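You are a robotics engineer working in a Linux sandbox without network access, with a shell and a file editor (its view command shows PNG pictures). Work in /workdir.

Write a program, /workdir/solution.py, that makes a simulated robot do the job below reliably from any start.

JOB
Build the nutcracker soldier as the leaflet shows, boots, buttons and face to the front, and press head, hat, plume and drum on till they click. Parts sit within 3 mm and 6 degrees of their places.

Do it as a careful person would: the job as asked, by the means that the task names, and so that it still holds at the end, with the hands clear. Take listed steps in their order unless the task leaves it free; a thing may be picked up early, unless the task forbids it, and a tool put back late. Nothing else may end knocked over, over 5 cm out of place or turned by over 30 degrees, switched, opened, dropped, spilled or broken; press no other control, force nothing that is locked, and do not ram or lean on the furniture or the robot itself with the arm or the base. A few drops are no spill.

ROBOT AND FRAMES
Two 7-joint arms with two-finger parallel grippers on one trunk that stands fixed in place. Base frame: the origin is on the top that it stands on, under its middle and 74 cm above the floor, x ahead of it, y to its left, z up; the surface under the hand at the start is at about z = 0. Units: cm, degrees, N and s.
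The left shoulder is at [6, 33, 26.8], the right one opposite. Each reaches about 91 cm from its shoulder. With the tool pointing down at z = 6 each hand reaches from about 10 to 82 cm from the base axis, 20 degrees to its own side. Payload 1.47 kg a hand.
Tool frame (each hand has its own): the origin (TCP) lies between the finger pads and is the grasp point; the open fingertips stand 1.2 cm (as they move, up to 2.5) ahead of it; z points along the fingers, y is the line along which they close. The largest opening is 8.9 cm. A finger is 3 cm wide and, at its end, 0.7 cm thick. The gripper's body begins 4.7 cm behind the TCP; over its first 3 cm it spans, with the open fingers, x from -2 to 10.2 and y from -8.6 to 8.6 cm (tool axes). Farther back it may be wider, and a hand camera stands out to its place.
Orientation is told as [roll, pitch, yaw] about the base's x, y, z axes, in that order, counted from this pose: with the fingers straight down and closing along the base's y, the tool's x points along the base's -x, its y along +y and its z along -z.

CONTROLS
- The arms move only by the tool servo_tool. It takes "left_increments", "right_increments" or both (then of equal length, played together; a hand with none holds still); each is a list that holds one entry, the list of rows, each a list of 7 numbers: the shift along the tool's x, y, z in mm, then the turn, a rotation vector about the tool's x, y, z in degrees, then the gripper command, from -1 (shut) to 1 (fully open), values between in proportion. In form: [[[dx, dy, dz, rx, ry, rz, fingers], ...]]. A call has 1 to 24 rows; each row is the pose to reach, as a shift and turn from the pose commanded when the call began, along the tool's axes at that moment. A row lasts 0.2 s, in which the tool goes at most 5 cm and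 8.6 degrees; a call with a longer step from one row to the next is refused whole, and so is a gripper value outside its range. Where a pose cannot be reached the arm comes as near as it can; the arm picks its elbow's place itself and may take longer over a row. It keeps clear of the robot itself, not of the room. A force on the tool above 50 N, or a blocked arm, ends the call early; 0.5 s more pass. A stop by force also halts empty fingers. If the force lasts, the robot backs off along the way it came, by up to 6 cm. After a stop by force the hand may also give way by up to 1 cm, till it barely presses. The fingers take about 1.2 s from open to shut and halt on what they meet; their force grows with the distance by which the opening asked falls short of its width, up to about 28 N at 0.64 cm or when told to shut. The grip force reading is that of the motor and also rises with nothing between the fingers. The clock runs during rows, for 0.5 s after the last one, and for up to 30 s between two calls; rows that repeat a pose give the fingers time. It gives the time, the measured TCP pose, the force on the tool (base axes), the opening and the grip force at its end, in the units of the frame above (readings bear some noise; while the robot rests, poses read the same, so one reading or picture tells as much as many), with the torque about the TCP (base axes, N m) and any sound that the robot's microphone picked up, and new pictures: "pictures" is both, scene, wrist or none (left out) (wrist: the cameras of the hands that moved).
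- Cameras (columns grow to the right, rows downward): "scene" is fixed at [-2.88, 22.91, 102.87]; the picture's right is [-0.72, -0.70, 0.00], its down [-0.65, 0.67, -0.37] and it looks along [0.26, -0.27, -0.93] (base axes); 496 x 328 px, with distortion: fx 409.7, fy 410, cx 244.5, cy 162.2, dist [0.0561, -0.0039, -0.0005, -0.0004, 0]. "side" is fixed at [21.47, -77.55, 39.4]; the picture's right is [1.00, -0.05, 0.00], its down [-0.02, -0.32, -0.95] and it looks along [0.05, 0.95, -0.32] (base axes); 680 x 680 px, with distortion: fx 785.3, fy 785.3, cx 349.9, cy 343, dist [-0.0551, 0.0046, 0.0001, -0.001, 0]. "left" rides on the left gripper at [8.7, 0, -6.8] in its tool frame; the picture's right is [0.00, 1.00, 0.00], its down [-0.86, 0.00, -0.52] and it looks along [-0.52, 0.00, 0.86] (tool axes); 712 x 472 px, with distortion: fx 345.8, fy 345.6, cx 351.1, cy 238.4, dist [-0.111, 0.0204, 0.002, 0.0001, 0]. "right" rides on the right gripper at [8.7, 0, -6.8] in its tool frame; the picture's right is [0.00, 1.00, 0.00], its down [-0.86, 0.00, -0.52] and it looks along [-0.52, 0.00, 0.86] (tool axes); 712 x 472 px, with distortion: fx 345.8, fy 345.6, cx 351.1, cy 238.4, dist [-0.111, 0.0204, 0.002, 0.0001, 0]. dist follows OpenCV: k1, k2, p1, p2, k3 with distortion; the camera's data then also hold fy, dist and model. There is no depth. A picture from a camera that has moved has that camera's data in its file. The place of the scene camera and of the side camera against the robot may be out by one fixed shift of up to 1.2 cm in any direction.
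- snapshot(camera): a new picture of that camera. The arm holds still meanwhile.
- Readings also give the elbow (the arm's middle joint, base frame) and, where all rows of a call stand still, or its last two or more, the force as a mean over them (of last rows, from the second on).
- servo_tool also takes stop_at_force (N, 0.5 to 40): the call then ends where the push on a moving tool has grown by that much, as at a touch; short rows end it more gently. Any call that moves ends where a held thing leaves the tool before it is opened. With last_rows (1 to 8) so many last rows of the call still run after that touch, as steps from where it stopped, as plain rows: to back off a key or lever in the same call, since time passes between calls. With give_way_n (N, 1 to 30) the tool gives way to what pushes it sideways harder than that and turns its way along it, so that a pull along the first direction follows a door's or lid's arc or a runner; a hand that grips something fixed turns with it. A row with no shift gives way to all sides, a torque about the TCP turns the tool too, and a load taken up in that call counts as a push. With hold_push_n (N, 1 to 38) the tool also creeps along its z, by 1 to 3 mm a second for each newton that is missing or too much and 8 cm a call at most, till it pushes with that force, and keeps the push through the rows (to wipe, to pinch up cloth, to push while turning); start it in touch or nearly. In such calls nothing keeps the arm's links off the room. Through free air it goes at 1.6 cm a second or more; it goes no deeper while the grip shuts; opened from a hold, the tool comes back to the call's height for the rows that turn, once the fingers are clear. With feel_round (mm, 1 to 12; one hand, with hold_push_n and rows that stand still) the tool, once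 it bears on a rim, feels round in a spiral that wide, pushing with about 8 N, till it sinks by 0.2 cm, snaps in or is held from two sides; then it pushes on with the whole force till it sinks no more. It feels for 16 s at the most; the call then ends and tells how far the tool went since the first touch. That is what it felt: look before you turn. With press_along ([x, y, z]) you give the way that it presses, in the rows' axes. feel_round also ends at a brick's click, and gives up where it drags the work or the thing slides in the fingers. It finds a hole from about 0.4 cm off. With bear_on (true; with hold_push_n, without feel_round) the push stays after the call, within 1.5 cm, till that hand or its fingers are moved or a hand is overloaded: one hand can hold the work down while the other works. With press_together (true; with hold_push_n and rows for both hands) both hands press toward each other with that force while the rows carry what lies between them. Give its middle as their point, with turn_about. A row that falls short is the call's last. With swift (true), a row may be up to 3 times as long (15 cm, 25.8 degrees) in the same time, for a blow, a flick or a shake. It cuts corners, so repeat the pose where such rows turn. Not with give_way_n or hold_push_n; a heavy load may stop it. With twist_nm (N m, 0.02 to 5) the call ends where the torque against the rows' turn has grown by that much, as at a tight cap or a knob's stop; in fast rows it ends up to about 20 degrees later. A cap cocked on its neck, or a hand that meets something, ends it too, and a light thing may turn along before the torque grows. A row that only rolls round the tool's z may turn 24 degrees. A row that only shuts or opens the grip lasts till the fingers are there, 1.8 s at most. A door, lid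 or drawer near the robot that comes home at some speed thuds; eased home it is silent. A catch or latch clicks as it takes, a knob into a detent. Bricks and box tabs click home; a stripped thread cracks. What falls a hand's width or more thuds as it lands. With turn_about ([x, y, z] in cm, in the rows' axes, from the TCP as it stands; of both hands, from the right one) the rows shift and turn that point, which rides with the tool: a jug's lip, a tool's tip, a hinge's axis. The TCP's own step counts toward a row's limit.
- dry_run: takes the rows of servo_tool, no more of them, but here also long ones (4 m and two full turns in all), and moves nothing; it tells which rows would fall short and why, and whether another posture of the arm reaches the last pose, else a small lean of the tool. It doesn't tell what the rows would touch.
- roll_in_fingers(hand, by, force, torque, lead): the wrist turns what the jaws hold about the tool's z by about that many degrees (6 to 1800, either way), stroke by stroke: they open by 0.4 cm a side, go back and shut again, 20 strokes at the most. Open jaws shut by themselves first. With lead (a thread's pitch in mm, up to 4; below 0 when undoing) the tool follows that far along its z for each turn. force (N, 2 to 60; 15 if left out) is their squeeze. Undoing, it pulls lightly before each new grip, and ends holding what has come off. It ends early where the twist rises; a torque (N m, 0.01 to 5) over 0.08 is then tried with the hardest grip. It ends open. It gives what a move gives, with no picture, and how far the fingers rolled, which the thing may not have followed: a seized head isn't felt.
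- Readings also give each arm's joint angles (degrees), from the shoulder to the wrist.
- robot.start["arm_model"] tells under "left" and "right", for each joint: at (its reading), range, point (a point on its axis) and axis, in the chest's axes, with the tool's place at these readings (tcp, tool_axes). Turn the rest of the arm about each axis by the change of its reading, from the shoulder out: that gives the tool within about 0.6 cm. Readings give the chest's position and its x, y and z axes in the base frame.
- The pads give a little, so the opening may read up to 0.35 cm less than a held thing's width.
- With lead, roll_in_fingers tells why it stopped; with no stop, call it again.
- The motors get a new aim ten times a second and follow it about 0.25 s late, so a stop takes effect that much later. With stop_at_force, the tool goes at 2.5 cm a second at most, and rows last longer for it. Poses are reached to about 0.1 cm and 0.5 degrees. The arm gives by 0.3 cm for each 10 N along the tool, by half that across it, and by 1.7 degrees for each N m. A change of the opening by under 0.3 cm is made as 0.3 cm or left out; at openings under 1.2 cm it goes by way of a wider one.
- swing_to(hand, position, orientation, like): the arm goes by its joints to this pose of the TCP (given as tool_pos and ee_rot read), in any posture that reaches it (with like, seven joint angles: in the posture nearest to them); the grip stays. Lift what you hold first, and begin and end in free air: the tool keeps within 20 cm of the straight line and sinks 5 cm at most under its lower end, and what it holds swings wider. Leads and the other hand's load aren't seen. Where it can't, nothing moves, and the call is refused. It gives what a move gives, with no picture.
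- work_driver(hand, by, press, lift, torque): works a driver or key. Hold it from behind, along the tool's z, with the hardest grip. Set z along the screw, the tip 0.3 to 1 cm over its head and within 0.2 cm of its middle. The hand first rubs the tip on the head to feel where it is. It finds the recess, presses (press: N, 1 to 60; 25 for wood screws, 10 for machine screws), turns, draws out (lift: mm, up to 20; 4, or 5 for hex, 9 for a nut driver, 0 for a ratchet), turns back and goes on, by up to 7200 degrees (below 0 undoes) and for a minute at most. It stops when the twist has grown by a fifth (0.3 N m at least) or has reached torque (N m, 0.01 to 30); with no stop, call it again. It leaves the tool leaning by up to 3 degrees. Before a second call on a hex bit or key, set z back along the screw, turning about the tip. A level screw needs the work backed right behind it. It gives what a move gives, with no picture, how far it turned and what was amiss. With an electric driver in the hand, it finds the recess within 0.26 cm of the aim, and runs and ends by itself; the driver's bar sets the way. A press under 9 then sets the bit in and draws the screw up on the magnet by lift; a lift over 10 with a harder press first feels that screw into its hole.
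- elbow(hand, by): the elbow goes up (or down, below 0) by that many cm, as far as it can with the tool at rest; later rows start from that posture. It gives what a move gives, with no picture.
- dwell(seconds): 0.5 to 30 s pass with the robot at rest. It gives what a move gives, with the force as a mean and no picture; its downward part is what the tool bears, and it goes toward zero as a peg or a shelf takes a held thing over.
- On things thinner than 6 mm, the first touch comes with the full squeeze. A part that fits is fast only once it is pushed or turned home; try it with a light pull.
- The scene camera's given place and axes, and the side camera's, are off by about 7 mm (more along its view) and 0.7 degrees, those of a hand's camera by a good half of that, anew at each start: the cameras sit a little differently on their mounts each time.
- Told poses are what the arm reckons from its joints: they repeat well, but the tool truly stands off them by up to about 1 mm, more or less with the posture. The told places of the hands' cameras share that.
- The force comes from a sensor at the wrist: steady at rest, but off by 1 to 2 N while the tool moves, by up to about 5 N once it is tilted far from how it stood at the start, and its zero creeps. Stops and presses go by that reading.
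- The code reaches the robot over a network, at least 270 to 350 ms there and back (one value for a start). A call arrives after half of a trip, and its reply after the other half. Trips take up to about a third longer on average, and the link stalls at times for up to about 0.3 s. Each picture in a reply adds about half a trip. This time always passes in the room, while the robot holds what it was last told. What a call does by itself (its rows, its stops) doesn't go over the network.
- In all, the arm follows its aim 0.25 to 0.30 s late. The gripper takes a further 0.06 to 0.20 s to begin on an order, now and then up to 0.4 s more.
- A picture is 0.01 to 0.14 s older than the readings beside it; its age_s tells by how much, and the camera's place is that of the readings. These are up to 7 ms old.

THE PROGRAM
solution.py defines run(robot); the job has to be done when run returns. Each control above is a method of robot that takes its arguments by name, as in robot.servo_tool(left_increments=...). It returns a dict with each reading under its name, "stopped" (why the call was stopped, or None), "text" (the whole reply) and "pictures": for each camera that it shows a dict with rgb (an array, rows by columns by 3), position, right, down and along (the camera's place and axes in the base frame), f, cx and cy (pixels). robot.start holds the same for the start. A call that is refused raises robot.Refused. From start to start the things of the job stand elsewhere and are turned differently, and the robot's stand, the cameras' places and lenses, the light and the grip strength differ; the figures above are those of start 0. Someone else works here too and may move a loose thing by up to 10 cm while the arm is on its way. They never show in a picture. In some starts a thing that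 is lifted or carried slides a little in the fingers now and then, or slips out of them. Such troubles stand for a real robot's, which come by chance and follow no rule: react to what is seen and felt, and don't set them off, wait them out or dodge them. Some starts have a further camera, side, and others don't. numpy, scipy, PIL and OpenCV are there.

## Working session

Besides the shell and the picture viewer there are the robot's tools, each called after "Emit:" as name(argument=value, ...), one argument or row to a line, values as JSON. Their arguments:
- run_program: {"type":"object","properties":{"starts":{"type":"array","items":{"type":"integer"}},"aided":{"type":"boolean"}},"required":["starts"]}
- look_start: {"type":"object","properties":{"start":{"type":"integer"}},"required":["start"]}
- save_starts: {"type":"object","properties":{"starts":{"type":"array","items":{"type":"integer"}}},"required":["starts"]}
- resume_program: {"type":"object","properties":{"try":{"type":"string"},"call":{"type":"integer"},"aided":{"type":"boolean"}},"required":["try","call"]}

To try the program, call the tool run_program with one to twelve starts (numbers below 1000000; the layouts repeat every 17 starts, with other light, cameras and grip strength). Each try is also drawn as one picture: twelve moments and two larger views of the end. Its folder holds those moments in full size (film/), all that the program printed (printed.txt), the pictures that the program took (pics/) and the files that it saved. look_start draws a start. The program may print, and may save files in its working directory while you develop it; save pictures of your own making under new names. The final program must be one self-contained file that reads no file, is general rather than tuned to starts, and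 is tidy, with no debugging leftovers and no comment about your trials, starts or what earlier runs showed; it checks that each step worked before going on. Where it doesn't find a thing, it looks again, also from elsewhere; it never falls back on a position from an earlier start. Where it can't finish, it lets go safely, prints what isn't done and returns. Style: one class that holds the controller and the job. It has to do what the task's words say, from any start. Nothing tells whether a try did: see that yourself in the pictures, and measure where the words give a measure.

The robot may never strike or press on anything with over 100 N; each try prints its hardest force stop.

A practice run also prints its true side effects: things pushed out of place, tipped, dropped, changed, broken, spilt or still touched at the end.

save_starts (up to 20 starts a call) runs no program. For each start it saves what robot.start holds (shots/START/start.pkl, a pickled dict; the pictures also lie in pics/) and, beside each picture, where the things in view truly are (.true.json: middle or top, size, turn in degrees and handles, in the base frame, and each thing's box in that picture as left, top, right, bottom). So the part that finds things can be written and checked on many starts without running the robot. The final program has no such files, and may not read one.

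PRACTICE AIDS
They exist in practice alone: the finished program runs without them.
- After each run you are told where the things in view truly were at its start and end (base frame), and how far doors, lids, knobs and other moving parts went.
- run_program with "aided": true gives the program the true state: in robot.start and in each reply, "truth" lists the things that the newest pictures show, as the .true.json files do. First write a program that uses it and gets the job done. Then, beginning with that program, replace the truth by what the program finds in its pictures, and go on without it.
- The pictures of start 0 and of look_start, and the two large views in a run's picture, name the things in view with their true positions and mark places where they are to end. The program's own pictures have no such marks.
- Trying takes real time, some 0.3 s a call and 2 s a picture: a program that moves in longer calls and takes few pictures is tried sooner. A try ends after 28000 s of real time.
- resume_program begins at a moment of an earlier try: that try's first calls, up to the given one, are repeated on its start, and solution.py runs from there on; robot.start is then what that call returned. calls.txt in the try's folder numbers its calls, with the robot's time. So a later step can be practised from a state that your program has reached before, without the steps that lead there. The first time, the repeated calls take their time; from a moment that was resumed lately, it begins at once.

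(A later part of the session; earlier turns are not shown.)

```bash
cd /workdir/dev; cat p2_motion.py
```

```text
    # ------------------------------------------------------------------ arm kinematics

    def read_arm(self, hand):
        """The arm's joints and a cover of balls for its links, from the told model."""
        start = self.robot.start
        model = start["arm_model"][hand]
        chest = frame(*start["chest axes"], start["chest position"])
        point = transform(chest, model["point"])
        axis = unit(np.array(model["axis"]) @ chest[:3, :3].T)
        tool = chest @ frame(*model["tool_axes"], model["tcp"])
        tool[:3, :3] = Rotation.from_matrix(tool[:3, :3]).as_matrix()
        forearm = unit(axis[4] * np.sign(axis[4] @ (point[4] - point[3])))
        aside = axis * np.sign(axis[0, 2])
        cover = [(0, point[1] + out * aside[1], 5.4) for out in (0.0, 4.5, 9.2)]
        cover += [(1, point[1] + share * (point[2] - point[1]) + out * aside[1], 5.4) for share, out in
                  ((0.2, 9.2), (0.38, 6.5), (0.45, 0.0), (0.65, 0.0), (0.85, 0.0))]
        cover += [(2, point[3] + out * aside[3], 5.4) for out in (0.0, -4.5, -8.8)]
        cover += [(3, point[4] - back * forearm + out * aside[3], 5.0) for back, out in
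                  ((30, -8.0), (26, -3.0), (21, 0.0), (16, 0.0))]
        cover += [(4, point[4] - back * forearm + out * aside[5], radius) for back, out, radius in
                  ((11, -2.5, 4.6), (7, -6.5, 4.0), (0, -6.5, 4.6), (0, -2.0, 4.6), (0, 2.0, 4.6))]
        cover += [(5, point[6] - back * tool[:3, 2], 4.5) for back in (5.5, 10.0)]
        link, centre, radius = map(np.array, zip(*cover))
        skew = np.cross(axis[:, None], -np.eye(3))
        return Record(at=np.array(model["at"]), limits=np.array(model["range"]).T, point=point,
                      axis=axis, skew=skew, tool=tool, link=link, centre=centre, radius=radius)

    def links(self, hand, joints):
        """How each link has moved (n, 7, 4, 4) from the told model, for postures (n, 7)."""
        arm = self.arms[hand]
        angle = np.radians(joints - arm.at)[..., None, None]
        spin = np.eye(3) + np.sin(angle) * arm.skew + (1 - np.cos(angle)) * (arm.skew @ arm.skew)
        moved = np.zeros(joints.shape + (4, 4))
        moved[..., :3, :3] = spin
        moved[..., :3, 3] = arm.point - (spin @ arm.point[..., None])[..., 0]
        moved[..., 3, 3] = 1
        for k in range(1, 7):
            moved[:, k] = moved[:, k - 1] @ moved[:, k]
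        return moved

    def arm_balls(self, hand, joints):
        arm = self.arms[hand]
        moved = self.links(hand, joints)[:, arm.link]
        return (moved[..., :3, :3] @ arm.centre[..., None])[..., 0] + moved[..., :3, 3]

    def solve_arm(self, hand, goals, joints, rounds):
        """Least joint motion from these postures to the goals; gives postures and misses."""
        arm = self.arms[hand]
        for _ in range(rounds):
            moved = self.links(hand, joints)
            tool = moved[:, 6] @ arm.tool
            axis = (moved[..., :3, :3] @ arm.axis[..., None])[..., 0]
            point = (moved[..., :3, :3] @ arm.point[..., None])[..., 0] + moved[..., :3, 3]
            rates = np.concatenate([np.cross(axis, tool[:, None, :3, 3] - point), 20 * axis], -1)
            spin = 0.5 * np.cross(tool[:, :3, :3], goals[:, :3, :3], axis=1).sum(-1)
            miss = np.concatenate([goals[:, :3, 3] - tool[:, :3, 3], 20 * spin], -1)
            gram = np.swapaxes(rates, 1, 2) @ rates + 0.5 * np.eye(6)
            step = np.degrees(rates @ np.linalg.solve(gram, miss[..., None]))[..., 0]
            joints = joints + step / np.maximum(np.abs(step).max(1, keepdims=True) / 30, 1)
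        flipped = np.einsum("nij,nij->n", tool[:, :3, :3], goals[:, :3, :3]) < 2
        return joints, np.linalg.norm(miss, axis=1) + 10 * flipped

    def postures(self, hand, goals):
        """Several postures for each goal (n, k, 7), with the elbow swung to either side."""
        arm = self.arms[hand]
        swings = np.array([0.0, -30.0, 30.0, -60.0, 60.0])
        goals = np.repeat(goals, len(swings), 0)
        wrist = goals[:, :3, 3] - 20 * goals[:, :3, 2] - arm.point[0]
        sense = np.sign(arm.axis[0, 2])
        swing = np.tile(swings, len(goals) // len(swings))
        joints = np.tile([0.0, -10.0, 0.0, 110.0, 0.0, 80.0, 0.0], (len(goals), 1))
        joints[:, 0] = sense * np.degrees(np.arctan2(wrist[:, 1], wrist[:, 0])) + swing
        joints[:, 2] = -0.6 * swing
        left_over = inverse(self.links(hand, joints)[:, 6] @ arm.tool) @ goals
        roll = np.arctan2(left_over[:, 1, 0] - left_over[:, 0, 1], left_over[:, 0, 0] + left_over[:, 1, 1])
        joints[:, 6] = np.degrees(roll) * np.sign(arm.axis[6] @ arm.tool[:3, 2])
        joints, _ = self.solve_arm(hand, goals, joints, 14)
        return wrap(joints).reshape(-1, len(swings), 7)

    # ------------------------------------------------------------------------ planning

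    def obstacles(self, skip=()):
        solids = []
        for thing in self.things.values():
            if thing.pose is not None and not thing.hand and thing.name not in skip:
                solids += placed(thing.shape.bounds, thing.pose)
        return solids

    def robot_balls(self, hand):
        """Balls (n, 4) that cover this arm as it stands, with its hand and load."""
        arm, load = self.arms[hand], self.load(hand)
        balls = hand_balls(self.opening(hand))
        if load:
            balls = np.vstack([balls, self.load_balls(load, load.grip)])
        return np.vstack([
            np.column_stack([self.arm_balls(hand, self.joints(hand)[None])[0], arm.radius]),
            np.column_stack([transform(self.tool(hand), balls[:, :3]), balls[:, 3]])])

    @staticmethod
    def load_balls(thing, grip):
        balls = thing.shape.balls
        return np.column_stack([transform(grip, balls[:, :3]), balls[:, 3]])

    def room(self, tools, balls, skip=(), avoid=None):
        """Least room round balls (n, 4) that ride on each of the tool poses (..., 4, 4)."""
        points = transform(tools, balls[:, :3])
        room = np.minimum(distance_to(self.obstacles(skip), points, 6.0), points[..., 2])
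        room = np.minimum(room, distance_to(STAND, points, 7.0) - 0.6)
        if avoid is not None:
            room = np.minimum(room, self.room_beside(points, avoid) - 1.0)
        return (room - balls[:, 3]).min(-1)

    @staticmethod
    def room_beside(points, balls):
        flat = points.reshape(-1, 3)
        outside = np.maximum(flat.min(0) - balls[:, :3], balls[:, :3] - flat.max(0)).max(1)
        balls = balls[outside < balls[:, 3] + 10]
        if not len(balls):
            return np.full(points.shape[:-1], 10.0)
        room = [(cdist(chunk, balls[:, :3]) - balls[:, 3]).min(1)
                for chunk in np.array_split(flat, len(flat) // 20000 + 1)]
        return np.concatenate(room).reshape(points.shape[:-1])

    def strain(self, hand, joints, tools, avoid):
        """A cost for each posture (n, 7), infinite where it is out of range or collides."""
        arm = self.arms[hand]
        slack = np.minimum(joints - arm.limits[0], arm.limits[1] - joints).min(1)
        centres = self.arm_balls(hand, joints)
        outer, radius = centres[:, arm.link > 1], arm.radius[arm.link > 1]
        room = np.minimum(distance_to(self.obstacles() + STAND, outer), outer[..., 2])
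        room = np.minimum(room, self.room_beside(outer, avoid))
        room = (room - radius).min(1) - ARM_MARGIN
        ends = transform(tools, [(0, 0, 0), (0, 0, -9), (9.5, 0, -8), (0, 0, -17), (0, 0, -25)])
        folded = np.linalg.norm(ends[:, :, None] - centres[:, None, arm.link < 2], axis=-1)
        room = np.minimum(room, (folded - [[9], [12], [9.5], [11], [11]]).min((1, 2)))
        cost = (np.maximum(20 - slack, 0) / 10 + np.maximum(3 - room, 0) / 3
                + (joints[:, 2] / 70) ** 2 + (joints[:, 4] / 110) ** 2
                + np.maximum(50 - joints[:, 3], 0) / 15)
        return np.where((slack > 3) & (room > 0), cost, np.inf)

    def follow(self, hand, paths, joints, avoid):
        """Follows dense paths (n, k, 4, 4) from postures (n, 7); gives costs and end postures."""
        cost, joints = np.zeros(len(paths)), joints.copy()
        for k in range(paths.shape[1]):
            alive = np.flatnonzero(np.isfinite(cost))
            if not len(alive):
                break
            reached, miss = self.solve_arm(hand, paths[alive, k], joints[alive], 3)
            smooth = (miss < 0.3) & (np.abs(reached - joints[alive]).max(1) < 35)
            here = np.where(smooth, self.strain(hand, reached, paths[alive, k], avoid), np.inf)
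            cost[alive] = np.maximum(cost[alive], here)
            joints[alive] = reached
        return cost, joints

    def overhead(self, tools, balls, inward):
        """Poses at travelling height from which the tool poses (n, 4, 4) are come down to."""
        lowest = (transform(tools, balls[:, :3])[..., 2] - balls[:, 3]).min(-1)
        rise = np.maximum(TRAVEL_FLOOR - lowest, 0)
        above = tools.copy()
        above[:, 2, 3] += rise
        toward = np.array([30.0, 0.0]) - tools[:, :2, 3]
        above[:, :2, 3] += unit(toward) * np.minimum(
            inward * rise, np.linalg.norm(toward, axis=1))[:, None]
        return above

    def assess(self, hand, paths, balls, avoid):
        """For working paths (n, k, 4, 4): the cost, the pose to swing to and its posture."""
        count = len(paths)
        cost, entry, posture = np.full(count, np.inf), paths[:, 0].copy(), np.zeros((count, 7))
        seeds = self.postures(hand, paths[:, -1])
        owner = np.repeat(np.arange(count), seeds.shape[1])
        backward = densify(paths[:, ::-1], 4.0, 12.0)[owner]
        inner, joints = self.follow(hand, backward, seeds.reshape(-1, 7), avoid)
        for inward in (0.0, 0.6):
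            open_ = np.flatnonzero(np.isfinite(inner) & ~np.isfinite(cost[owner]))
            if not len(open_):
                break
            above = self.overhead(paths[:, 0], balls, inward)
            climb = densify(np.stack([paths[:, 0], above], 1), 3.0, 12.0)
            clear = np.zeros(count, bool)
            wanted = np.unique(owner[open_])
            clear[wanted] = self.room(climb[wanted], balls, avoid=avoid).min(1) > 0.3
            open_ = open_[clear[owner[open_]]]
            outer, high = self.follow(hand, climb[owner[open_]], joints[open_], avoid)
            for k, total, found in zip(owner[open_], np.maximum(inner[open_], outer), high):
                if total < cost[k]:
                    cost[k], entry[k], posture[k] = total, above[k], found
        return cost, entry, posture

    # -------------------------------------------------------------------------- moving

    def tool(self, hand):
        pose = shift(*self.state[hand + "_tool_pos"])
        pose[:3, :3] = Rotation.from_euler("xyz", self.state[hand + "_ee_rot"], degrees=True).as_matrix()
        return pose @ TOOL_DOWN

    def joints(self, hand):
        return np.array(self.state[hand + "_joint angles"], float)

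    def opening(self, hand):
        return float(self.state[hand + "_opening"])

    def force(self, hand):
        return np.array(self.state[hand + "_wrist_force"], float)

    def load(self, hand):
        return next((thing for thing in self.things.values() if thing.hand == hand), None)

    def call(self, control, **arguments):
        reply = getattr(self.robot, control)(**arguments)
        if "left_tool_pos" in reply:
            self.state = reply
        for thing in self.things.values():
            if thing.hand:
                thing.pose = self.tool(thing.hand) @ thing.grip
        return reply

    def rows(self, hand, poses):
        steps = inverse(self.tool(hand)) @ poses
        fingers = np.full((len(steps), 1), np.clip(2 * self.asked[hand] / FULL_OPENING - 1, -1, 1))
        return np.hstack([10 * steps[:, :3, 3], rotation_vector(steps), fingers]).tolist()

    def move(self, hand, waypoints, pace=4.5, pictures="none", **options):
        """Moves the tool in straight lines through the waypoints, 'pace' cm a row."""
        poses = densify([self.tool(hand), *waypoints], pace, min(8.0, 4 * pace + 1))[1:]
        while True:
            count = min(len(poses), 23, 1 + np.argmax(np.append(gap(poses[0], poses)[1], 180) > 150))
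            now, poses = poses[:count], poses[count:]
            rows = self.rows(hand, now)
            reply = self.call("servo_tool", **{hand + "_increments": [rows + rows[-1:]]},
                              pictures="none" if len(poses) else pictures, **options)
            if reply["stopped"] or not len(poses):
                return reply

    def set_fingers(self, hand, opening, pictures="none"):
        self.asked[hand] = opening
        rows = self.rows(hand, self.tool(hand)[None])
        return self.call("servo_tool", **{hand + "_increments": [rows * 2]}, pictures=pictures)

    def swing(self, hand, pose, posture):
        angles = Rotation.from_matrix((pose @ TOOL_DOWN)[:3, :3]).as_euler("xyz", degrees=True)
        try:
            self.call("swing_to", hand=hand, position=pose[:3, 3].tolist(),
                      orientation=angles.tolist(), like=posture.tolist())
        except self.robot.Refused:
            return False
        return self.arrived(hand, pose)

    def arrived(self, hand, pose):
        distance, angle = gap(self.tool(hand), pose)
        return distance < 0.6 and angle < 2.5

    def carried_balls(self, hand):
        balls, load = hand_balls(self.opening(hand)), self.load(hand)
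        return np.vstack([balls, self.load_balls(load, load.grip)]) if load else balls

    def straight_route(self, hand, path, entry, avoid):
        """Waypoints to the path's start that need no change of posture, if there are any."""
        here, balls = self.tool(hand), self.carried_balls(hand)
        routes = [[path[0]]]
        for lift in (6.0, 14.0):
            height = max(here[2, 3], path[0][2, 3]) + lift
            routes.append([shift(z=height - here[2, 3]) @ here,
                           shift(z=height - path[0][2, 3]) @ path[0], path[0]])
        routes.append([self.overhead(here[None], balls, 0.0)[0], entry, path[0]])
        for route in routes:
            poses = densify([here, *route], 1.5, 6.0)
            room = self.room(poses, balls, avoid=avoid)
            from_ends = np.minimum(*(np.linalg.norm(poses[:, :3, 3] - end[:3, 3], axis=1)
                                     + 0.15 * gap(end, poses)[1] for end in (here, path[0])))
            if (room < np.minimum(min(room[0], room[-1], 0.6) - 0.15 + 0.2 * from_ends, 2.0)).any():
                continue
            dense = densify([here, *route, *path[1:]], 4.0, 12.0)[1:]
            cost = self.follow(hand, dense[None], self.joints(hand)[None], avoid)[0][0]
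            if cost < 2.6:
                return route
        return None

    def climb(self, hand, avoid):
        """Takes the hand up to travelling height."""
        here, balls = self.tool(hand), self.carried_balls(hand)
        routes = [[self.overhead(here[None], balls, inward)[0]] for inward in (0.0, 0.6)]
        if gap(here, routes[0][0])[0] < 1.0:
            return
        back = here @ shift(z=-6.0)
        routes += [[back, self.overhead(back[None], balls, inward)[0]] for inward in (0.0, 0.6)]

        def fault(route):
            poses = densify([here, *route], 2.0, 12.0)[1:]
            cost = self.follow(hand, poses[None], self.joints(hand)[None], avoid)[0][0]
            return 10 * max(-self.room(poses, balls, avoid=avoid).min(), 0) + np.isinf(cost)

        self.move(hand, min(routes, key=fault))

    def swing_room(self, hand, first, last, avoid):
        joints = np.linspace(first, last, 3 + int(np.abs(last - first).max() / 6))[1:-1]
        tools = self.links(hand, joints)[:, 6] @ self.arms[hand].tool
        arm_room = self.room_beside(self.arm_balls(hand, joints), avoid) - self.arms[hand].radius
        return min(self.room(tools, self.carried_balls(hand), avoid=avoid).min(), arm_room.min())

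    def swing_over(self, hand, pose, posture, avoid):
        """Changes posture at travelling height, by way of the arm's own corner if need be."""
        if self.swing_room(hand, self.joints(hand), posture, avoid) > 2 and self.swing(hand, pose, posture):
            return True
        corner, via = self.corner(hand, roll=self.joints(hand)[6] / 2 + posture[6] / 2)
        return self.swing(hand, corner, via) and self.swing(hand, pose, posture)

    def corner(self, hand, roll=0.0):
        """A pose and posture high on the arm's own side, out of the other arm's way."""
        posture = np.array([-60.0, -25.0, 0.0, 85.0, 0.0, 110.0, roll])
        return self.links(hand, posture[None])[0, 6] @ self.arms[hand].tool, posture

    def parked(self, hand):
        return np.linalg.norm((self.tool(hand) - self.corner(hand)[0])[:3, 3]) < 3

    def park(self, hand):
        if not self.parked(hand):
            self.climb(hand, self.robot_balls(OTHER[hand]))
            self.swing(hand, *self.corner(hand, self.joints(hand)[6]))

    def travel(self, hand, plan, pictures="none"):
        """Brings the hand to the start of a planned path."""
        avoid = self.robot_balls(OTHER[hand])
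        route = self.straight_route(hand, plan.path, plan.entry, avoid)
        if route is None:
            self.climb(hand, avoid)
            if not self.swing_over(hand, plan.entry, plan.posture, avoid):
                return False
            route = [plan.path[0]]
        self.move(hand, route, pictures=pictures)
        return self.arrived(hand, plan.path[0])

    def cheapest(self, hand, paths, costs, balls, avoid, batch=24):
        """The best of these paths (n, k, 4, 4) that the arm can follow, or None."""
        best = None
        order = np.argsort(costs)
        order = order[np.isfinite(costs[order])]
        for first in range(0, min(len(order), 12 * batch), batch):
            some = order[first:first + batch]
            if best and costs[some[0]] + 0.5 > best.cost:
                break
            strain, entry, posture = self.assess(hand, paths[some], balls, avoid)
            k = np.argmin(strain + costs[some])
            if strain[k] + costs[some[k]] < (best.cost if best else np.inf):
                best = Record(hand=hand, index=some[k], path=paths[some[k]], entry=entry[k],
                              posture=posture[k], cost=strain[k] + costs[some[k]])
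        return best

    def viewpoints(self, hand, target, headings, slopes, distances, raised=8.0):
        """Tool poses from which the camera sees the target, a little above the fingers."""
        grid = np.stack(np.meshgrid(headings, slopes, distances, indexing="ij"), -1).reshape(-1, 3)
        poses = []
        for heading, slope, distance in grid:
            level = turn(Z, heading) @ frame(Y, Z, X, np.zeros(3))
            poses.append(shift(*target) @ level @ turn(X, slope) @ shift(z=-distance)
                         @ turn(X, -raised) @ inverse(self.mount[hand]))
        return np.array(poses), grid
```

```bash
cd /workdir/dev; cat p3_vision.py
```

```text
    # -------------------------------------------------------------------------- seeing

    def view_from(self, hand, picture):
        """A picture of this hand's camera, with what of the robot is in its way."""
        robot = STAND + [one for each in HANDS for one in placed(hand_solids(self.opening(each)), self.tool(each))]
        for each in HANDS:
            for centre in self.arm_balls(each, self.joints(each)[None])[0]:
                robot += placed([LINK], shift(*centre))
        return Record(hand=hand, tool=self.tool(hand), rgb=picture["rgb"], robot=robot, off=np.eye(4),
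                      focal=np.array([picture["f"], picture.get("fy", picture["f"])]),
                      middle=np.array([picture["cx"], picture["cy"]]),
                      distortion=picture.get("dist", [0.0] * 5), costs=None)

    def camera(self, view):
        return view.tool @ self.mount[view.hand] @ view.off

    def opaque(self, skip=()):
        return [thing for thing in self.things.values()
                if thing.pose is not None and thing.name not in skip and thing.name != "glass"]

    def backdrop(self, views, skip=()):
        """Works out what each view would show without the skipped things."""
        for view in views:
            if view.costs is None:
                depth, paint, _ = cast(view.robot, self.camera(view), GRID.reshape(-1, 2))
                view.bare = depth.reshape(GRID.shape[:2]) * in_picture(view, GRID, 1), paint.reshape(GRID.shape[:2])
            view.depth, view.behind = view.bare[0].astype(np.float32), view.bare[1].astype(np.uint8)
            view.depth[0, 0], view.owner = 0, np.full(GRID.shape[:2], -1, np.int8)
            for thing in self.opaque(skip):
                self.cover(view, thing)
            if view.costs is None:
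                rate_colours(view)

    def cover(self, view, thing):
        """Adds a thing to what the view is known to show."""
        corners = transform(inverse(self.camera(view)) @ thing.pose, thing.shape.corners)
        cells = (corners[:, :2] / np.maximum(corners[:, 2:], 0.1) - GRID[0, 0]) / GRID_STEP
        (left, top), (right, bottom) = np.maximum([cells.min(0), cells.max(0) + 2], 0).astype(int)
        box = np.s_[top:bottom, left:right]
        if GRID[box].size:
            depth, paint, _ = cast(placed(thing.shape.solids, thing.pose), self.camera(view), GRID[box].reshape(-1, 2))
            nearer = (depth < view.depth[box].ravel() - 0.01).reshape(view.depth[box].shape)
            view.depth[box][nearer], view.owner[box][nearer] = depth[nearer.ravel()], THINGS.index(thing.name)
            view.behind[box][nearer] = np.minimum(paint, ANY)[nearer.ravel()]

    def likeness(self, shape_, poses, views, thinning=1):
        """For each pose, how well the shape explains the views, and how much of it they show."""
        points = transform(poses, shape_.points[::thinning]).astype(np.float32)
        total, shown = np.zeros((2, len(poses)))
        for view in views:
            camera = self.camera(view)
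            cells, depth = grid_cells(camera, points)
            gain, free = gain_at(view, shape_.paints[::thinning], cells, depth)
            eyes = transform(inverse(poses), camera[:3, 3])
            facing = np.sum(shape_.normals[::thinning] * (eyes[:, None] - shape_.points[::thinning]), -1)
            facing *= shape_.exposed[((eyes - shape_.points.mean(0)) @ DIRECTIONS.T).argmax(1), ::thinning]
            area = np.maximum(facing, 0) / depth ** 3 * (thinning * (shape_.grain / GRID_STEP) ** 2)
            total += (gain * area).sum(1)
            shown += (free * area).sum(1)
        return total, shown

    def key_spots(self, paints, height, views, region, size=0.0):
        """The places of a region ((x0, x1), (y0, y1)) where paints stand out most at this height."""
        places = np.stack(np.meshgrid(*(np.arange(*span, 0.5) for span in region), [height]), -1)[:, :, 0]
        total = np.zeros(places.shape[:2])
        for view in views:
            cells = grid_cells(self.camera(view), places)
            total += np.max([gain_at(view, paint, *cells)[0] for paint in paints], axis=0).clip(-0.7)
        total = ndimage.gaussian_filter(total, max(1.5, 0.4 * size))
        peaks = (total == ndimage.maximum_filter(total, 5)) & (total >= min(0.2 * total.max(), total.max()))
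        return places[peaks][np.argsort(-total[peaks])[:8], :2]

    def refine_rests(self, shape_, rests, spread, views):
        """Improves rests by random search; gives the poses of the best few that differ."""
        tilts = shape_.tilts if spread[3] else (0, 0)
        rests = np.tile(rests, (1 + 600 // len(rests), 1)).astype(float)
        rests[:, :2] += spread[:2] * self.random.normal(size=(len(rests), 2))
        merit = self.likeness(shape_, resting(shape_, rests), views, 6)[0]
        for keep, scale, thinning in ((14, 1, 6), (10, 0.7, 4), (6, 0.4, 2), (6, 0.3, 2), (4, 0.12, 1)):
            rests = rests[distinct(shape_, resting(shape_, rests), merit, keep)]
            noise = np.insert(self.random.normal(size=(len(rests), 24, 5)), 0, 0, axis=1)
            rests = rests[:, None] + scale * noise * spread
            rests[..., 3] = rests[..., 3].clip(*tilts)
            merit = self.likeness(shape_, resting(shape_, rests.reshape(-1, 5)), views, thinning)[0]
            merit = merit.reshape(len(rests), -1)
            rests, merit = rests[np.arange(len(rests)), merit.argmax(1)], merit.max(1)
            if scale == 0.4 and shape_.tilts and not shape_.turns_freely:
                rests = np.array([(*rest[:3], np.clip(rest[3] + lean, *tilts), spin)
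                                  for rest in rests[np.argsort(-merit)[:2]]
                                  for lean in ((0, -10, 10) if spread[3] else (0,)) for spin in range(0, 360, 10)])
                merit = self.likeness(shape_, resting(shape_, rests), views, thinning)[0]
        return resting(shape_, rests)

    def guesses(self, thing, views, region):
        """Likely poses of a thing in a region, standing, lying or in the rack, the best first."""
        shape_, poses = thing.shape, []
        paints, height = shape_.key
        turns, swivel = ([0], 0) if shape_.turns_freely else (np.arange(0, 360, 20), 15)
        stands = [pose for stand in self.rack_stands(thing) for pose in stand @ spins(Z, turns)]
        if stands and thing.name in ("staff", "plume"):
            merit, shown = self.likeness(shape_, np.array(stands), views)
            if (merit / (shown + 1)).max() > 0.3:
                return stands[merit.argmax()][None]
        if thing.name == "leaflet":
            rests = product(*(np.arange(*span, 1.5) for span in region), range(-105, -70, 6), [0], [0])
            poses += list(self.refine_rests(shape_, np.array(list(rests)), (0.7, 0.7, 3, 0, 0), views))
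        elif thing.name not in ("staff", "plume"):
            size = np.ptp(shape_.corners[:, 0])
            spots = self.key_spots(paints, height, views, region, size)
            rests = np.array([(*spot, heading, 0, 0) for spot in spots for heading in turns])
            wide = max(0.5, size / 7)
            poses += list(self.refine_rests(shape_, rests, (wide, wide, swivel, 0, 0), views))
        if shape_.tilts:
            spots = self.key_spots(paints, max(shape_.width / 2, 1.0), views, region)
            tilts = (65, 90, 110) if np.ptp(shape_.tilts) > 50 else (90,)
            rests = np.array([(*spot, heading, tilt, spin) for spot in spots for heading in range(0, 360, 20)
                              for tilt in tilts for spin in (0, 90, 180, 270)[:len(turns)]])
            poses += list(self.refine_rests(shape_, rests, (0.6, 0.6, 10, 6, 2 * swivel), views))
        poses = np.array(poses + stands)
        merit = self.likeness(shape_, poses, views)[0]
        best = distinct(shape_, poses, merit, 4)
        return poses[best[merit[best] >= min(0.6 * merit.max(), merit.max())]]

    def choose(self, thing, poses, views):
        """Gives the thing that pose which, once fitted, agrees best in colours and edges.

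        Tells whether that agreement is good enough to trust.
        """
        results = []
        for thing.pose in poses:
            share = self.fit([self.at_rest(thing)], views, (4, 2))[0]
            merit, shown = self.likeness(thing.shape, thing.pose[None], views)
            results.append((merit[0] * share, thing.pose, share > 0.5 and merit[0] > 0.3 * shown[0] + 30))
        _, thing.pose, trusted = max(results, key=lambda result: result[0])
        return trusted

    def rack_stands(self, thing):
        """The poses in which the rack's holes hold this thing."""
        rack = self.things["rack"].pose
        if rack is None or thing.kind not in RACK_HOLES:
            return []
        return [rack @ shift(x, *RACK_HOLES[thing.kind]) for x in (-3, 3)]

    def figure(self):
        return [self.things["plinth"]] + [thing for thing in self.things.values() if thing.seat]

    def at_rest(self, thing):
        """A thing that rests, and how far it may be off: standing, set in a hole or lying."""
        middle, axis = transform(thing.pose, (0, 0, thing.shape.height / 2)), thing.pose[:3, 2]
        if thing.name == "plinth":
            return Record(things=self.figure(), frame=thing.pose, slack=(1, 1, 0.004, 0.02, 0.02, 15))
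        if abs(axis[2]) > 0.999 and (not thing.shape.tilts or transform(thing.pose, thing.shape.corners)[:, 2].min() < 0.1):
            return Record(things=[thing], frame=shift(*middle), slack=(1, 1, 0.004, 0.04, 0.04, 15))
        if abs(axis[2]) > 0.97:
            return Record(things=[thing], frame=thing.pose @ shift(z=1.2), slack=(0.2, 0.2, 0.06, 1.5, 1.5, 15))
        level = unit(np.cross(Z, axis))
        return Record(things=[thing], frame=frame(level, np.cross(axis, level), axis, middle),
                      slack=(0.5, 0.12, 0.5, 2.5, 5, 15))

    def fit(self, groups, views, reaches, calibrate=False):
        """Fits groups of things to the edges in the views; gives each one's share of edges found.

        The things of a group move as one, with a slack along and about the axes of its frame.
        With calibrate, each picture and each camera's mount may be slightly off as well.
        """
        count = len(groups)
        frames = ([group.frame for group in groups] + [view.off for view in views]
                  + [self.mount[hand] for hand in HANDS])
        priors = frames[:count] + [np.eye(4) if calibrate else view.off for view in views] + frames[-2:]
        members = [(g, thing, inverse(group.frame) @ thing.pose)
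                   for g, group in enumerate(groups) for thing in group.things]
        for reach in reaches:
            give = 1.0 if calibrate else 1e-3
            stiffness = np.concatenate([*(group.slack for group in groups),
                                        *[give * ARM_SLACK * (0.4 if reach > 4 else 1)] * len(views),
                                        *[give * MOUNT_SLACK] * 2]) ** -2.0
            scene = [one for thing in self.opaque() for one in placed(thing.shape.solids, thing.pose)]
            matches = []
            for (v, view), (g, thing, _) in product(enumerate(views), members):
                edges = model_edges(placed(thing.shape.solids, thing.pose), scene + view.robot, view, self.camera(view))
                if len(edges.spots) >= 8:
                    match_edges(view, edges, reach)
                    edges.points = transform(inverse(frames[g]), edges.points)
                    matches.append((view, edges, (g, count + v, count + len(views) + HANDS.index(view.hand))))
            for width in np.maximum(reach / np.array([2.5, 4.0, 6.0]), 0.6):
                normal = np.diag(stiffness)
                pull = -stiffness * np.concatenate([untwist(inverse(a) @ b) for a, b in zip(priors, frames)])
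                for view, edges, (g, v, m) in matches:
                    rates = edge_rates(view, edges, inverse(view.tool @ frames[m] @ frames[v]) @ frames[g])
                    slots = np.add.outer(6 * np.array([g, v, m]), np.arange(6)).ravel()
                    weight = EDGE_WEIGHT * edges.weight / (1 + (edges.miss / width) ** 2) ** 1.5
                    normal[np.ix_(slots, slots)] += rates.T @ (weight[:, None] * rates)
                    pull[slots] += rates.T @ (weight * edges.miss)
                steps = np.linalg.solve(normal, pull).reshape(-1, 6)
                frames = [pose @ twist(step) for pose, step in zip(frames, steps)]
            for g, thing, offset in members:
                thing.pose = frames[g] @ offset
            if calibrate:
                self.mount.update(zip(HANDS, frames[-2:]))
                for view, pose in zip(views, frames[count:]):
                    view.off = pose
        hits = [[] for _ in groups]
        for _, edges, (g, _, _) in matches:
            hits[g].extend((np.abs(edges.miss) < 1.2) & (edges.weight > 0.2))
        return [np.mean(each) if len(each) > 12 else 0.0 for each in hits]

    def find_all(self, views):
        """Finds every thing in the survey views, and with that the true mounts of the cameras."""
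        self.backdrop(views)
        for thing in self.things.values():
            poses = self.guesses(thing, views, REGIONS.get(thing.name, PARTS_REGION))
            thing.pose, thing.views = poses[0], list(views)
            if thing.name == "leaflet":
                slabs = [self.things["rack"], self.things["plinth"]]
                self.fit([self.at_rest(slab) for slab in slabs], views, (10, 7, 5, 3), calibrate=True)
                self.fit([self.at_rest(thing)], views, (8, 5, 3))
                self.backdrop(views, skip=("rack", "plinth"))
                for slab in slabs:
                    self.face_right_way(slab, views)
                self.backdrop(views)
            elif thing.name != "glass":
                thing.lost = bool(thing.shape.tilts) and not self.choose(thing, poses, views)
                for view in views:
                    self.cover(view, thing)
        self.fit([self.at_rest(thing) for thing in self.things.values() if thing.name not in REGIONS and not thing.lost],
                 views, (3, 2), calibrate=True)

    def face_right_way(self, thing, views):
        """Tells a slab from the same turned by half a turn, by its holes and what stands in them."""
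        poses = thing.pose @ spins(Z, [0, 180])
        if thing.name == "rack":
            merit = [self.likeness(SHAPES["staff"], pose @ [shift(x, 7, 0.5) for x in (-3, 3)], views)[0].max()
                     for pose in poses]
        else:
            merit = self.likeness(MARKS, poses, views)[0]
        thing.pose = poses[np.argmax(merit)]
```

```bash
cd /workdir/dev; cat p4_job.py; cat tp.py; cat tq.py; cat tv.py; cat ed.py
```

```text
    # ------------------------------------------------------------------- keeping track

    def observe(self, hand):
        """Takes in this hand's newest picture, and looks for things that have left their places."""
        if hand not in self.state.get("pictures", {}):
            self.state = {**self.state, "pictures": self.call("snapshot", camera=hand)["pictures"]}
        view = self.view_from(hand, self.state["pictures"][hand])
        self.backdrop([view])
        paints = view.behind.astype(int)
        gain = (view.costs[TABLE] - np.take_along_axis(view.costs, paints[None], 0)[0]).clip(-3, 3)
        shown = {name: view.owner == THINGS.index(name) for name in THINGS if name not in REGIONS}
        for name, cells in shown.items():
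            thing = self.things[name]
            if not (thing.hand or thing.seat) and cells.sum() > 250 and gain[cells].mean(dtype=float) < -0.3:
                self.refind(thing, [view])
        return view

    def refind(self, thing, views, within=14.0):
        """Looks for a thing round its last place; it counts as lost if the views do not show it."""
        last, riders = thing.pose, self.figure()[1:] if thing.name == "plinth" else []
        region = [(max(low, at - within), min(high, at + within)) for (low, high), at in zip(PARTS_REGION, last[:2, 3])]
        self.backdrop(views, skip=[thing.name] + [rider.name for rider in riders])
        poses = self.guesses(thing, views, region)
        if not thing.shape.tilts:
            poses = poses[:1] @ spins(Z, [0, 180])
            poses = poses[[np.argmin(gap(last, poses)[1])]]
            for rider in riders:
                rider.pose = poses[0] @ inverse(last) @ rider.pose
        thing.lost, thing.views = not self.choose(thing, poses, views), list(views)
        if thing.lost:
            for rider in riders:
                rider.pose = last @ inverse(thing.pose) @ rider.pose
            thing.pose = last

    def inspect(self, thing, view):
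        """Corrects a loose part's pose with a close view."""
        last = thing.pose
        share = self.fit([self.at_rest(thing)], [view], (8, 4, 2))[0]
        middle = (0, 0, thing.shape.height / 2)
        stayed = share > 0.5 and np.linalg.norm(transform(thing.pose, middle) - transform(last, middle)) < 0.6
        thing.pose = last
        if thing.lost or not stayed:
            self.refind(thing, [view])
            return
        thing.views.append(view)
        self.backdrop(thing.views, skip=[thing.name])
        poses = last @ spins(Z, [0] if thing.shape.turns_freely else np.arange(0, 360, 6))
        merit = self.likeness(thing.shape, poses, thing.views)[0]
        self.choose(thing, poses[np.union1d([0], distinct(thing.shape, poses, merit, 2))], thing.views)

    def held(self, thing, slack):
        """A held part, with its slack across the pads, along the closing line and along its axis."""
        tool, axis = self.tool(thing.hand), thing.pose[:3, 2]
        pads = transform(tool, (0, 0, fingertip(thing.shape.width) - 1.2))
        middle = thing.pose[:3, 3] + axis * (axis @ (pads - thing.pose[:3, 3]))
        across = unit(np.cross(tool[:3, 1], axis))
        return Record(things=[thing], frame=frame(across, np.cross(axis, across), axis, middle), slack=slack)

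    def check_grip(self, thing, view):
        """Measures how a part sits in the fingers; tells whether it is there."""
        before = thing.pose
        self.backdrop([view], skip=[thing.name])
        group = self.held(thing, SLIPPED)
        steps = np.zeros((1, 6))
        for scale in (1.0, 0.4, 0.15):
            steps = steps + np.insert(self.random.normal(size=(150, 6)), 0, 0, axis=0) * SLIPPED * scale
            poses = np.array([group.frame @ twist(step) @ inverse(group.frame) @ before for step in steps])
            merit, shown = self.likeness(thing.shape, poses, [view], 2)
            best = np.argmax(merit / (shown + 0.3 * shown[0] + 1) - 0.02 * np.sum((steps / SLIPPED) ** 2, 1))
            steps = steps[best]
        thing.pose = poses[best]
        loose = self.fit([self.held(thing, SLIPPED)], [view], (6, 3, 2))[0], thing.pose
        thing.pose = before
        firm = self.fit([self.held(thing, FIRM)], [view], (5, 3, 2))[0], thing.pose
        share, thing.pose = loose if loose[0] > firm[0] + 0.12 else firm
        thing.grip = inverse(self.tool(thing.hand)) @ thing.pose
        return share > 0.4

    def check_base(self, seat, view):
        """Measures where the base of a seat stands; tells whether it was seen."""
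        base = self.things[seat.base]
        share = self.fit([self.at_rest(self.things["plinth"] if base.seat else base)], [view], (8, 4, 2))[0]
        if base.seat:
            self.fit([Record(things=[base], frame=base.pose, slack=(0.05, 0.05, 0.005, 0.1, 0.1, 1.0))], [view], (3, 2))
        return share > 0.45

    def survey_views(self, hand, stations):
        views = []
        self.park(OTHER[hand])
        for x, y, heading in stations:
            pose = shift(x, y, 36) @ turn(Z, heading) @ TOOL_DOWN
            plan = self.cheapest(hand, pose[None, None], np.zeros(1), self.carried_balls(hand),
                                 self.robot_balls(OTHER[hand]))
            if plan and self.travel(hand, plan, "wrist"):
                views.append(self.view_from(hand, self.state["pictures"][hand]))
        return views

    def survey(self):
        """Pictures of the whole table, from each hand in turn."""
        stations = np.array([(24, 14, 0), (28, 24, 90), (32, 22, 180), (28, 32, 270)])
        return self.survey_views("left", stations) + self.survey_views("right", stations * [1, -1, -1])

    # --------------------------------------------------------------- planning a transfer

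    def goal(self, seat):
        return self.things[seat.base].pose @ seat.offset

    def tightness(self, tools, thing, wider, least):
        """A cost for each tool pose (..., 4, 4) by the room round a hand that opens at a part."""
        width = thing.shape.width
        closed = hand_balls(width)
        balls = np.vstack([hand_balls(width + wider), closed[closed[:, 2] > fingertip(width) - 0.5]])
        room = self.room(tools, balls, skip=[thing.name])
        return np.where(room > least, np.maximum(0.9 - room, 0), np.inf)

    def pick_paths(self, thing, tools):
        """For grasps (n, 4, 4): look from above, come in along the fingers, grip and lift."""
        balls = hand_balls(thing.shape.width + GAPE)
        back = tools @ shift(z=-7.0)
        lowest = (transform(back, balls[:, :3])[..., 2] - balls[:, 3]).min(-1)
        look = moved_by(back, np.outer(np.maximum(11 - lowest, 0.5), Z))
        return np.stack([look, back, tools @ shift(z=-3.0), tools, moved_by(tools, 4 * Z)], 1)

    def place_paths(self, seat, tools):
        """For the tool's poses (n, 4, 4) at a seat: look, hover, push home and draw back."""
        goal = self.goal(seat)
        way = goal[:3, :3] @ seat.way
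        outward = unit((goal[:3, 3] - transform(self.things["plinth"].pose, (0, 0.8, 0))) * [1, 1, 0])
        aside = 1.2 * outward * (seat.base == "plinth" and abs(seat.offset[0, 3]) > 1)
        hover = moved_by(tools, (seat.depth + 0.4) * way)
        return np.stack([moved_by(hover, 1.2 * way + 1.2 * Z + aside), hover, tools, tools @ shift(z=-6.0)], 1)

    def path_costs(self, hand, thing, paths, wider):
        """What it costs this arm to follow paths (n, k, 4, 4) while the other one is parked."""
        other = OTHER[hand]
        posture = self.corner(other)[1]
        avoid = np.column_stack([self.arm_balls(other, posture[None])[0], self.arms[other].radius])
        balls = hand_balls(thing.shape.width + wider)
        cost = np.full(len(paths), np.inf)
        clear = self.room(densify(paths, 3.5, 15.0), balls, skip=[thing.name]).min(1) > 0.1
        if clear.any():
            cost[clear] = self.assess(hand, paths[clear], balls, avoid)[0]
        return cost

    def plan_transfer(self, thing, seats):
        """The best hand, grasp and seat for a part, or None if no single grasp will do."""
        grasps, own = grasp_choices(thing.shape, thing.pose)
        poses = [thing.pose] + [self.goal(seat) for seat in seats]
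        costs, usable = np.full((len(poses),) + own.shape, np.inf), np.isfinite(own)
        costs[0][usable] = own[usable] + self.tightness(poses[0] @ grasps[usable], thing, GAPE, 0.22)
        usable &= np.isfinite(costs[0]).any(1, keepdims=True) if thing.shape.turns_freely else np.isfinite(costs[0])
        for cost, pose in zip(costs[1:], poses[1:]):
            cost[usable] = self.tightness(pose @ grasps[usable], thing, RELEASE, 0.15)
        index, pairs = np.arange(costs.size).reshape(costs.shape), []
        for stage, twirl in product(range(1, len(poses)), range(len(AZIMUTHS) if thing.shape.turns_freely else 1)):
            both = np.stack([index[0], np.roll(index[stage], twirl, axis=1)], -1)
            best = costs.ravel()[both].sum(-1).argmin(-1)
            pairs.append(np.take_along_axis(both, best[..., None, None], 2).reshape(-1, 2))
        pairs = np.vstack(pairs)
        pairs = pairs[np.isfinite(costs.ravel()[pairs].sum(1))]
        strain = np.full((2, costs.size), np.nan)
        resting_hand = np.array([[0.4 * self.parked(hand)] for hand in HANDS])
        while len(pairs):
            total = (costs.ravel() + np.nan_to_num(strain, nan=0.5, posinf=np.inf))[:, pairs].sum(2) + resting_hand
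            side, best = np.unravel_index(total.argmin(), total.shape)
            if np.isinf(total[side, best]):
                break
            if not np.isnan(strain[side, pairs[best]]).any():
                return Record(hand=HANDS[side], cost=total[side, best], seat=seats[pairs[best, 1] // own.size - 1],
                              grasp=grasps.reshape(-1, 4, 4)[pairs[best, 0]])
            queue = pairs[np.argsort(total[side])[:np.isfinite(total[side]).sum()]].ravel()
            queue = np.array(list(dict.fromkeys(queue[np.isnan(strain[side, queue])]))[:48])
            for stage in np.unique(queue // own.size):
                some = queue[queue // own.size == stage]
                tools = poses[stage] @ grasps.reshape(-1, 4, 4)[some % own.size]
                paths = self.place_paths(seats[stage - 1], tools) if stage else self.pick_paths(thing, tools)
                strain[side, some] = self.path_costs(HANDS[side], thing, paths, RELEASE if stage else GAPE)
        return None

from tv import *
from truth import truth
def world(s):
    b=Builder(Record(start=pickle.load(open(f'/workdir/shots/{s}/start.pkl','rb'))))
    try:
        for k,p in pickle.load(open(f'lay{s}.pkl','rb')).items(): b.things[k].pose=p
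        b.things['glass'].pose=shift(3.3,99.1)@shift(*b.things['tin'].pose[:3,3])
    except FileNotFoundError: return None
    return b
def desc(b,t,p):
    if not p: return 'NONE'
    g=p.grasp; s=np.degrees(np.arctan2(g[2,0],-g[2,2])); az=np.degrees(np.arctan2(-g[0,1],g[1,1]))
    return '%s s%d a%d c%.1f'%(p.hand[0],round(s),round(az),p.cost)
if __name__=='__main__':
  for s in sys.argv[1:]:
    b=world(s); out=[]; T0=time.time()
    for kind,seats in STEPS.items():
        seats=list(seats)
        for t in [t for t in b.things.values() if t.kind==kind]:
            t0=time.time(); p=b.plan_transfer(t,seats); ly='L' if t.pose[2,2]<.9 else ''
            out.append('%s%s %s'%(kind,ly,desc(b,t,p))); seat=p.seat if p else seats[0]
            seats=[x for x in seats if x is not seat]; t.pose=b.goal(seat); t.seat=seat
    print(s,'%.0fs'%(time.time()-T0),'|'.join(out),flush=True)
from tp import *
np.set_printoptions(precision=1,suppress=True,linewidth=200)
def why(b,t,seats):
    G,own=grasp_choices(t.shape,t.pose); u=np.isfinite(own); pk=np.full(own.shape,np.inf); pk[u]=own[u]+b.tightness(t.pose@G[u],t,GAPE,.22); u=np.isfinite(pk)
    print(t.name,np.round(t.pose[:3,3],1),'axis',np.round(t.pose[:3,2],2),'front',np.round(-t.pose[:3,1],2),'plinth',np.round(b.things['plinth'].pose[:2,3]),'front',np.round(-b.things['plinth'].pose[:2,1],1))
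    for si,s in enumerate(SLANTS):
        for a in np.flatnonzero(u[si].any(1)):
            o='  s%d a%d pick %.1f'%(s,AZIMUTHS[a],pk[si,a].min()); k=pk[si,a].argmin()
            o+=' k%s'%np.array([b.path_costs(h,t,b.pick_paths(t,(t.pose@G[si,a,k])[None]),GAPE)[0] for h in HANDS])
            for seat in seats:
                pl=pk[si,a]+b.tightness(b.goal(seat)@G[si,a],t,RELEASE,.15); k=pl.argmin(); o+=' | %.1f'%pl[k]
                if np.isfinite(pl[k]): o+=' k%s'%np.array([b.path_costs(h,t,b.place_paths(seat,(b.goal(seat)@G[si,a,k])[None]),RELEASE)[0] for h in HANDS])
            print(o)
if __name__=='__main__':
  for a in sys.argv[1:]:
    s,name=a.split(':'); name=name.replace('_',' '); b=world(s); t=b.things[name]
    for kind,seats in STEPS.items():
        if kind==t.kind: break
        for x,seat in zip([x for x in b.things.values() if x.kind==kind],seats): x.pose=b.goal(seat); x.seat=seat
    print(a); why(b,t,STEPS[t.kind])
from core import *
import pickle,sys,time,glob,warnings; warnings.simplefilter('ignore')
from mont import mont,loadp
OFF=dict(leg=(0,-.5),arm=(-.81,0),head=(0,-.24))
NAMES={'leaflet':'leaflet','plinth':'plinth','leg':'leg','coat':'coat','arm':'arm','head':'head','plume':'plume','soldier hat':'hat','staff':'staff','drum':'drum','rack':'rack','tin':'tin','glass':'glass'}
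def kind_of(n): return next((k for w,k in NAMES.items() if w in n and 'twine' not in n),None)
def centre(t):
    k=t.name.split()[-1]; return transform(t.pose,[*OFF.get(k,(0,0)),t.shape.height/2])
def compare(t,T):
    k=t.name.split()[-1]; c=centre(t); C=[q for q in T if kind_of(q['name'])==k]
    if not C: return None
    q=min(C,key=lambda q:np.linalg.norm(c[:2]-q['centre'][:2])); d=c-q['centre']
    if k in('leaflet','glass','tin'): d[2]=0
    dy=0 if t.shape.turns_freely else wrap(np.degrees(np.arctan2(t.pose[1,0],t.pose[0,0]))-q['yaw'])
    return d,dy,angle_between(t.pose[:3,2],Z)-q['tilt'],q
def scene(b): return [one for t in b.opaque() for one in placed(t.shape.solids,t.pose)]
def overlay(b,v,names=None):
    im=v.rgb.copy(); sc=scene(b)+v.robot
    for t in b.things.values():
        if t.pose is None or names and t.name not in names: continue
        e=model_edges(placed(t.shape.solids,t.pose),sc,v,b.camera(v))
        for p in to_pixels(v,e.spots): cv2.circle(im,(int(p[0]*16),int(p[1]*16)),12,(0,255,255),-1,cv2.LINE_AA,4)
    return im
def load(name,tags=('survey',)):
    L=loadp(name); b=Builder(Record(start=L[0][1])); V=[]
    for t,r in L:
        if t in tags:
            for h,p in r.get('pictures',{}).items(): b.state=r; V.append(b.view_from(h,p))
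    return b,V
if __name__=='__main__':
  for s in sys.argv[1:]:
    n=f'006_start{s}'; b,V=load(n); M,T=pickle.load(open(f'/workdir/runs/{n}/mount.pkl','rb')); t0=time.time()
    T=[t for t in T if 'glass' not in t['name']]; T+=[dict(name='glass',centre=np.add(t['centre'],[3.3,99.1,0]),yaw=0,tilt=0) for t in T if 'wood sta' in t['name']]
    b.find_all(V); out=[]; q={t.name:0 for t in b.things.values() if t.lost}
    for t in b.things.values():
        c=compare(t,T)
        if c is None: out.append('%s?%s'%(t.name,np.round(t.pose[:2,3]))); continue
        d,dy,dt,_=c; lim={'glass':4,'tin':2,'leaflet':.5}.get(t.name,.2)
        if np.linalg.norm(d)>lim or abs(dy)>5 or abs(dt)>4 or q.get(t.name,1)<.6: out.append('%s d=%s yaw %.0f tilt %.0f q %.2f m %.2f'%(t.name,np.round(d,1),dy,dt,q.get(t.name,1),getattr(t,'match',9)))
    pickle.dump({k:t.pose for k,t in b.things.items()},open(f'/workdir/dev/lay{s}.pkl','wb'))
    print(s,'%.0fs'%(time.time()-t0),'; '.join(out),flush=True)
  mont([overlay(b,v) for v in V],4,scale=.68)
def sub(f,a,b,n=1):
    s=open(f).read(); assert a in s,(f,a); open(f,'w').write(s.replace(a,b,n))
def between(f,a,b,new):
    s=open(f).read(); i=s.index(a); j=s.index(b,i) if b else len(s); open(f,'w').write(s[:i]+new+s[j:])
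```

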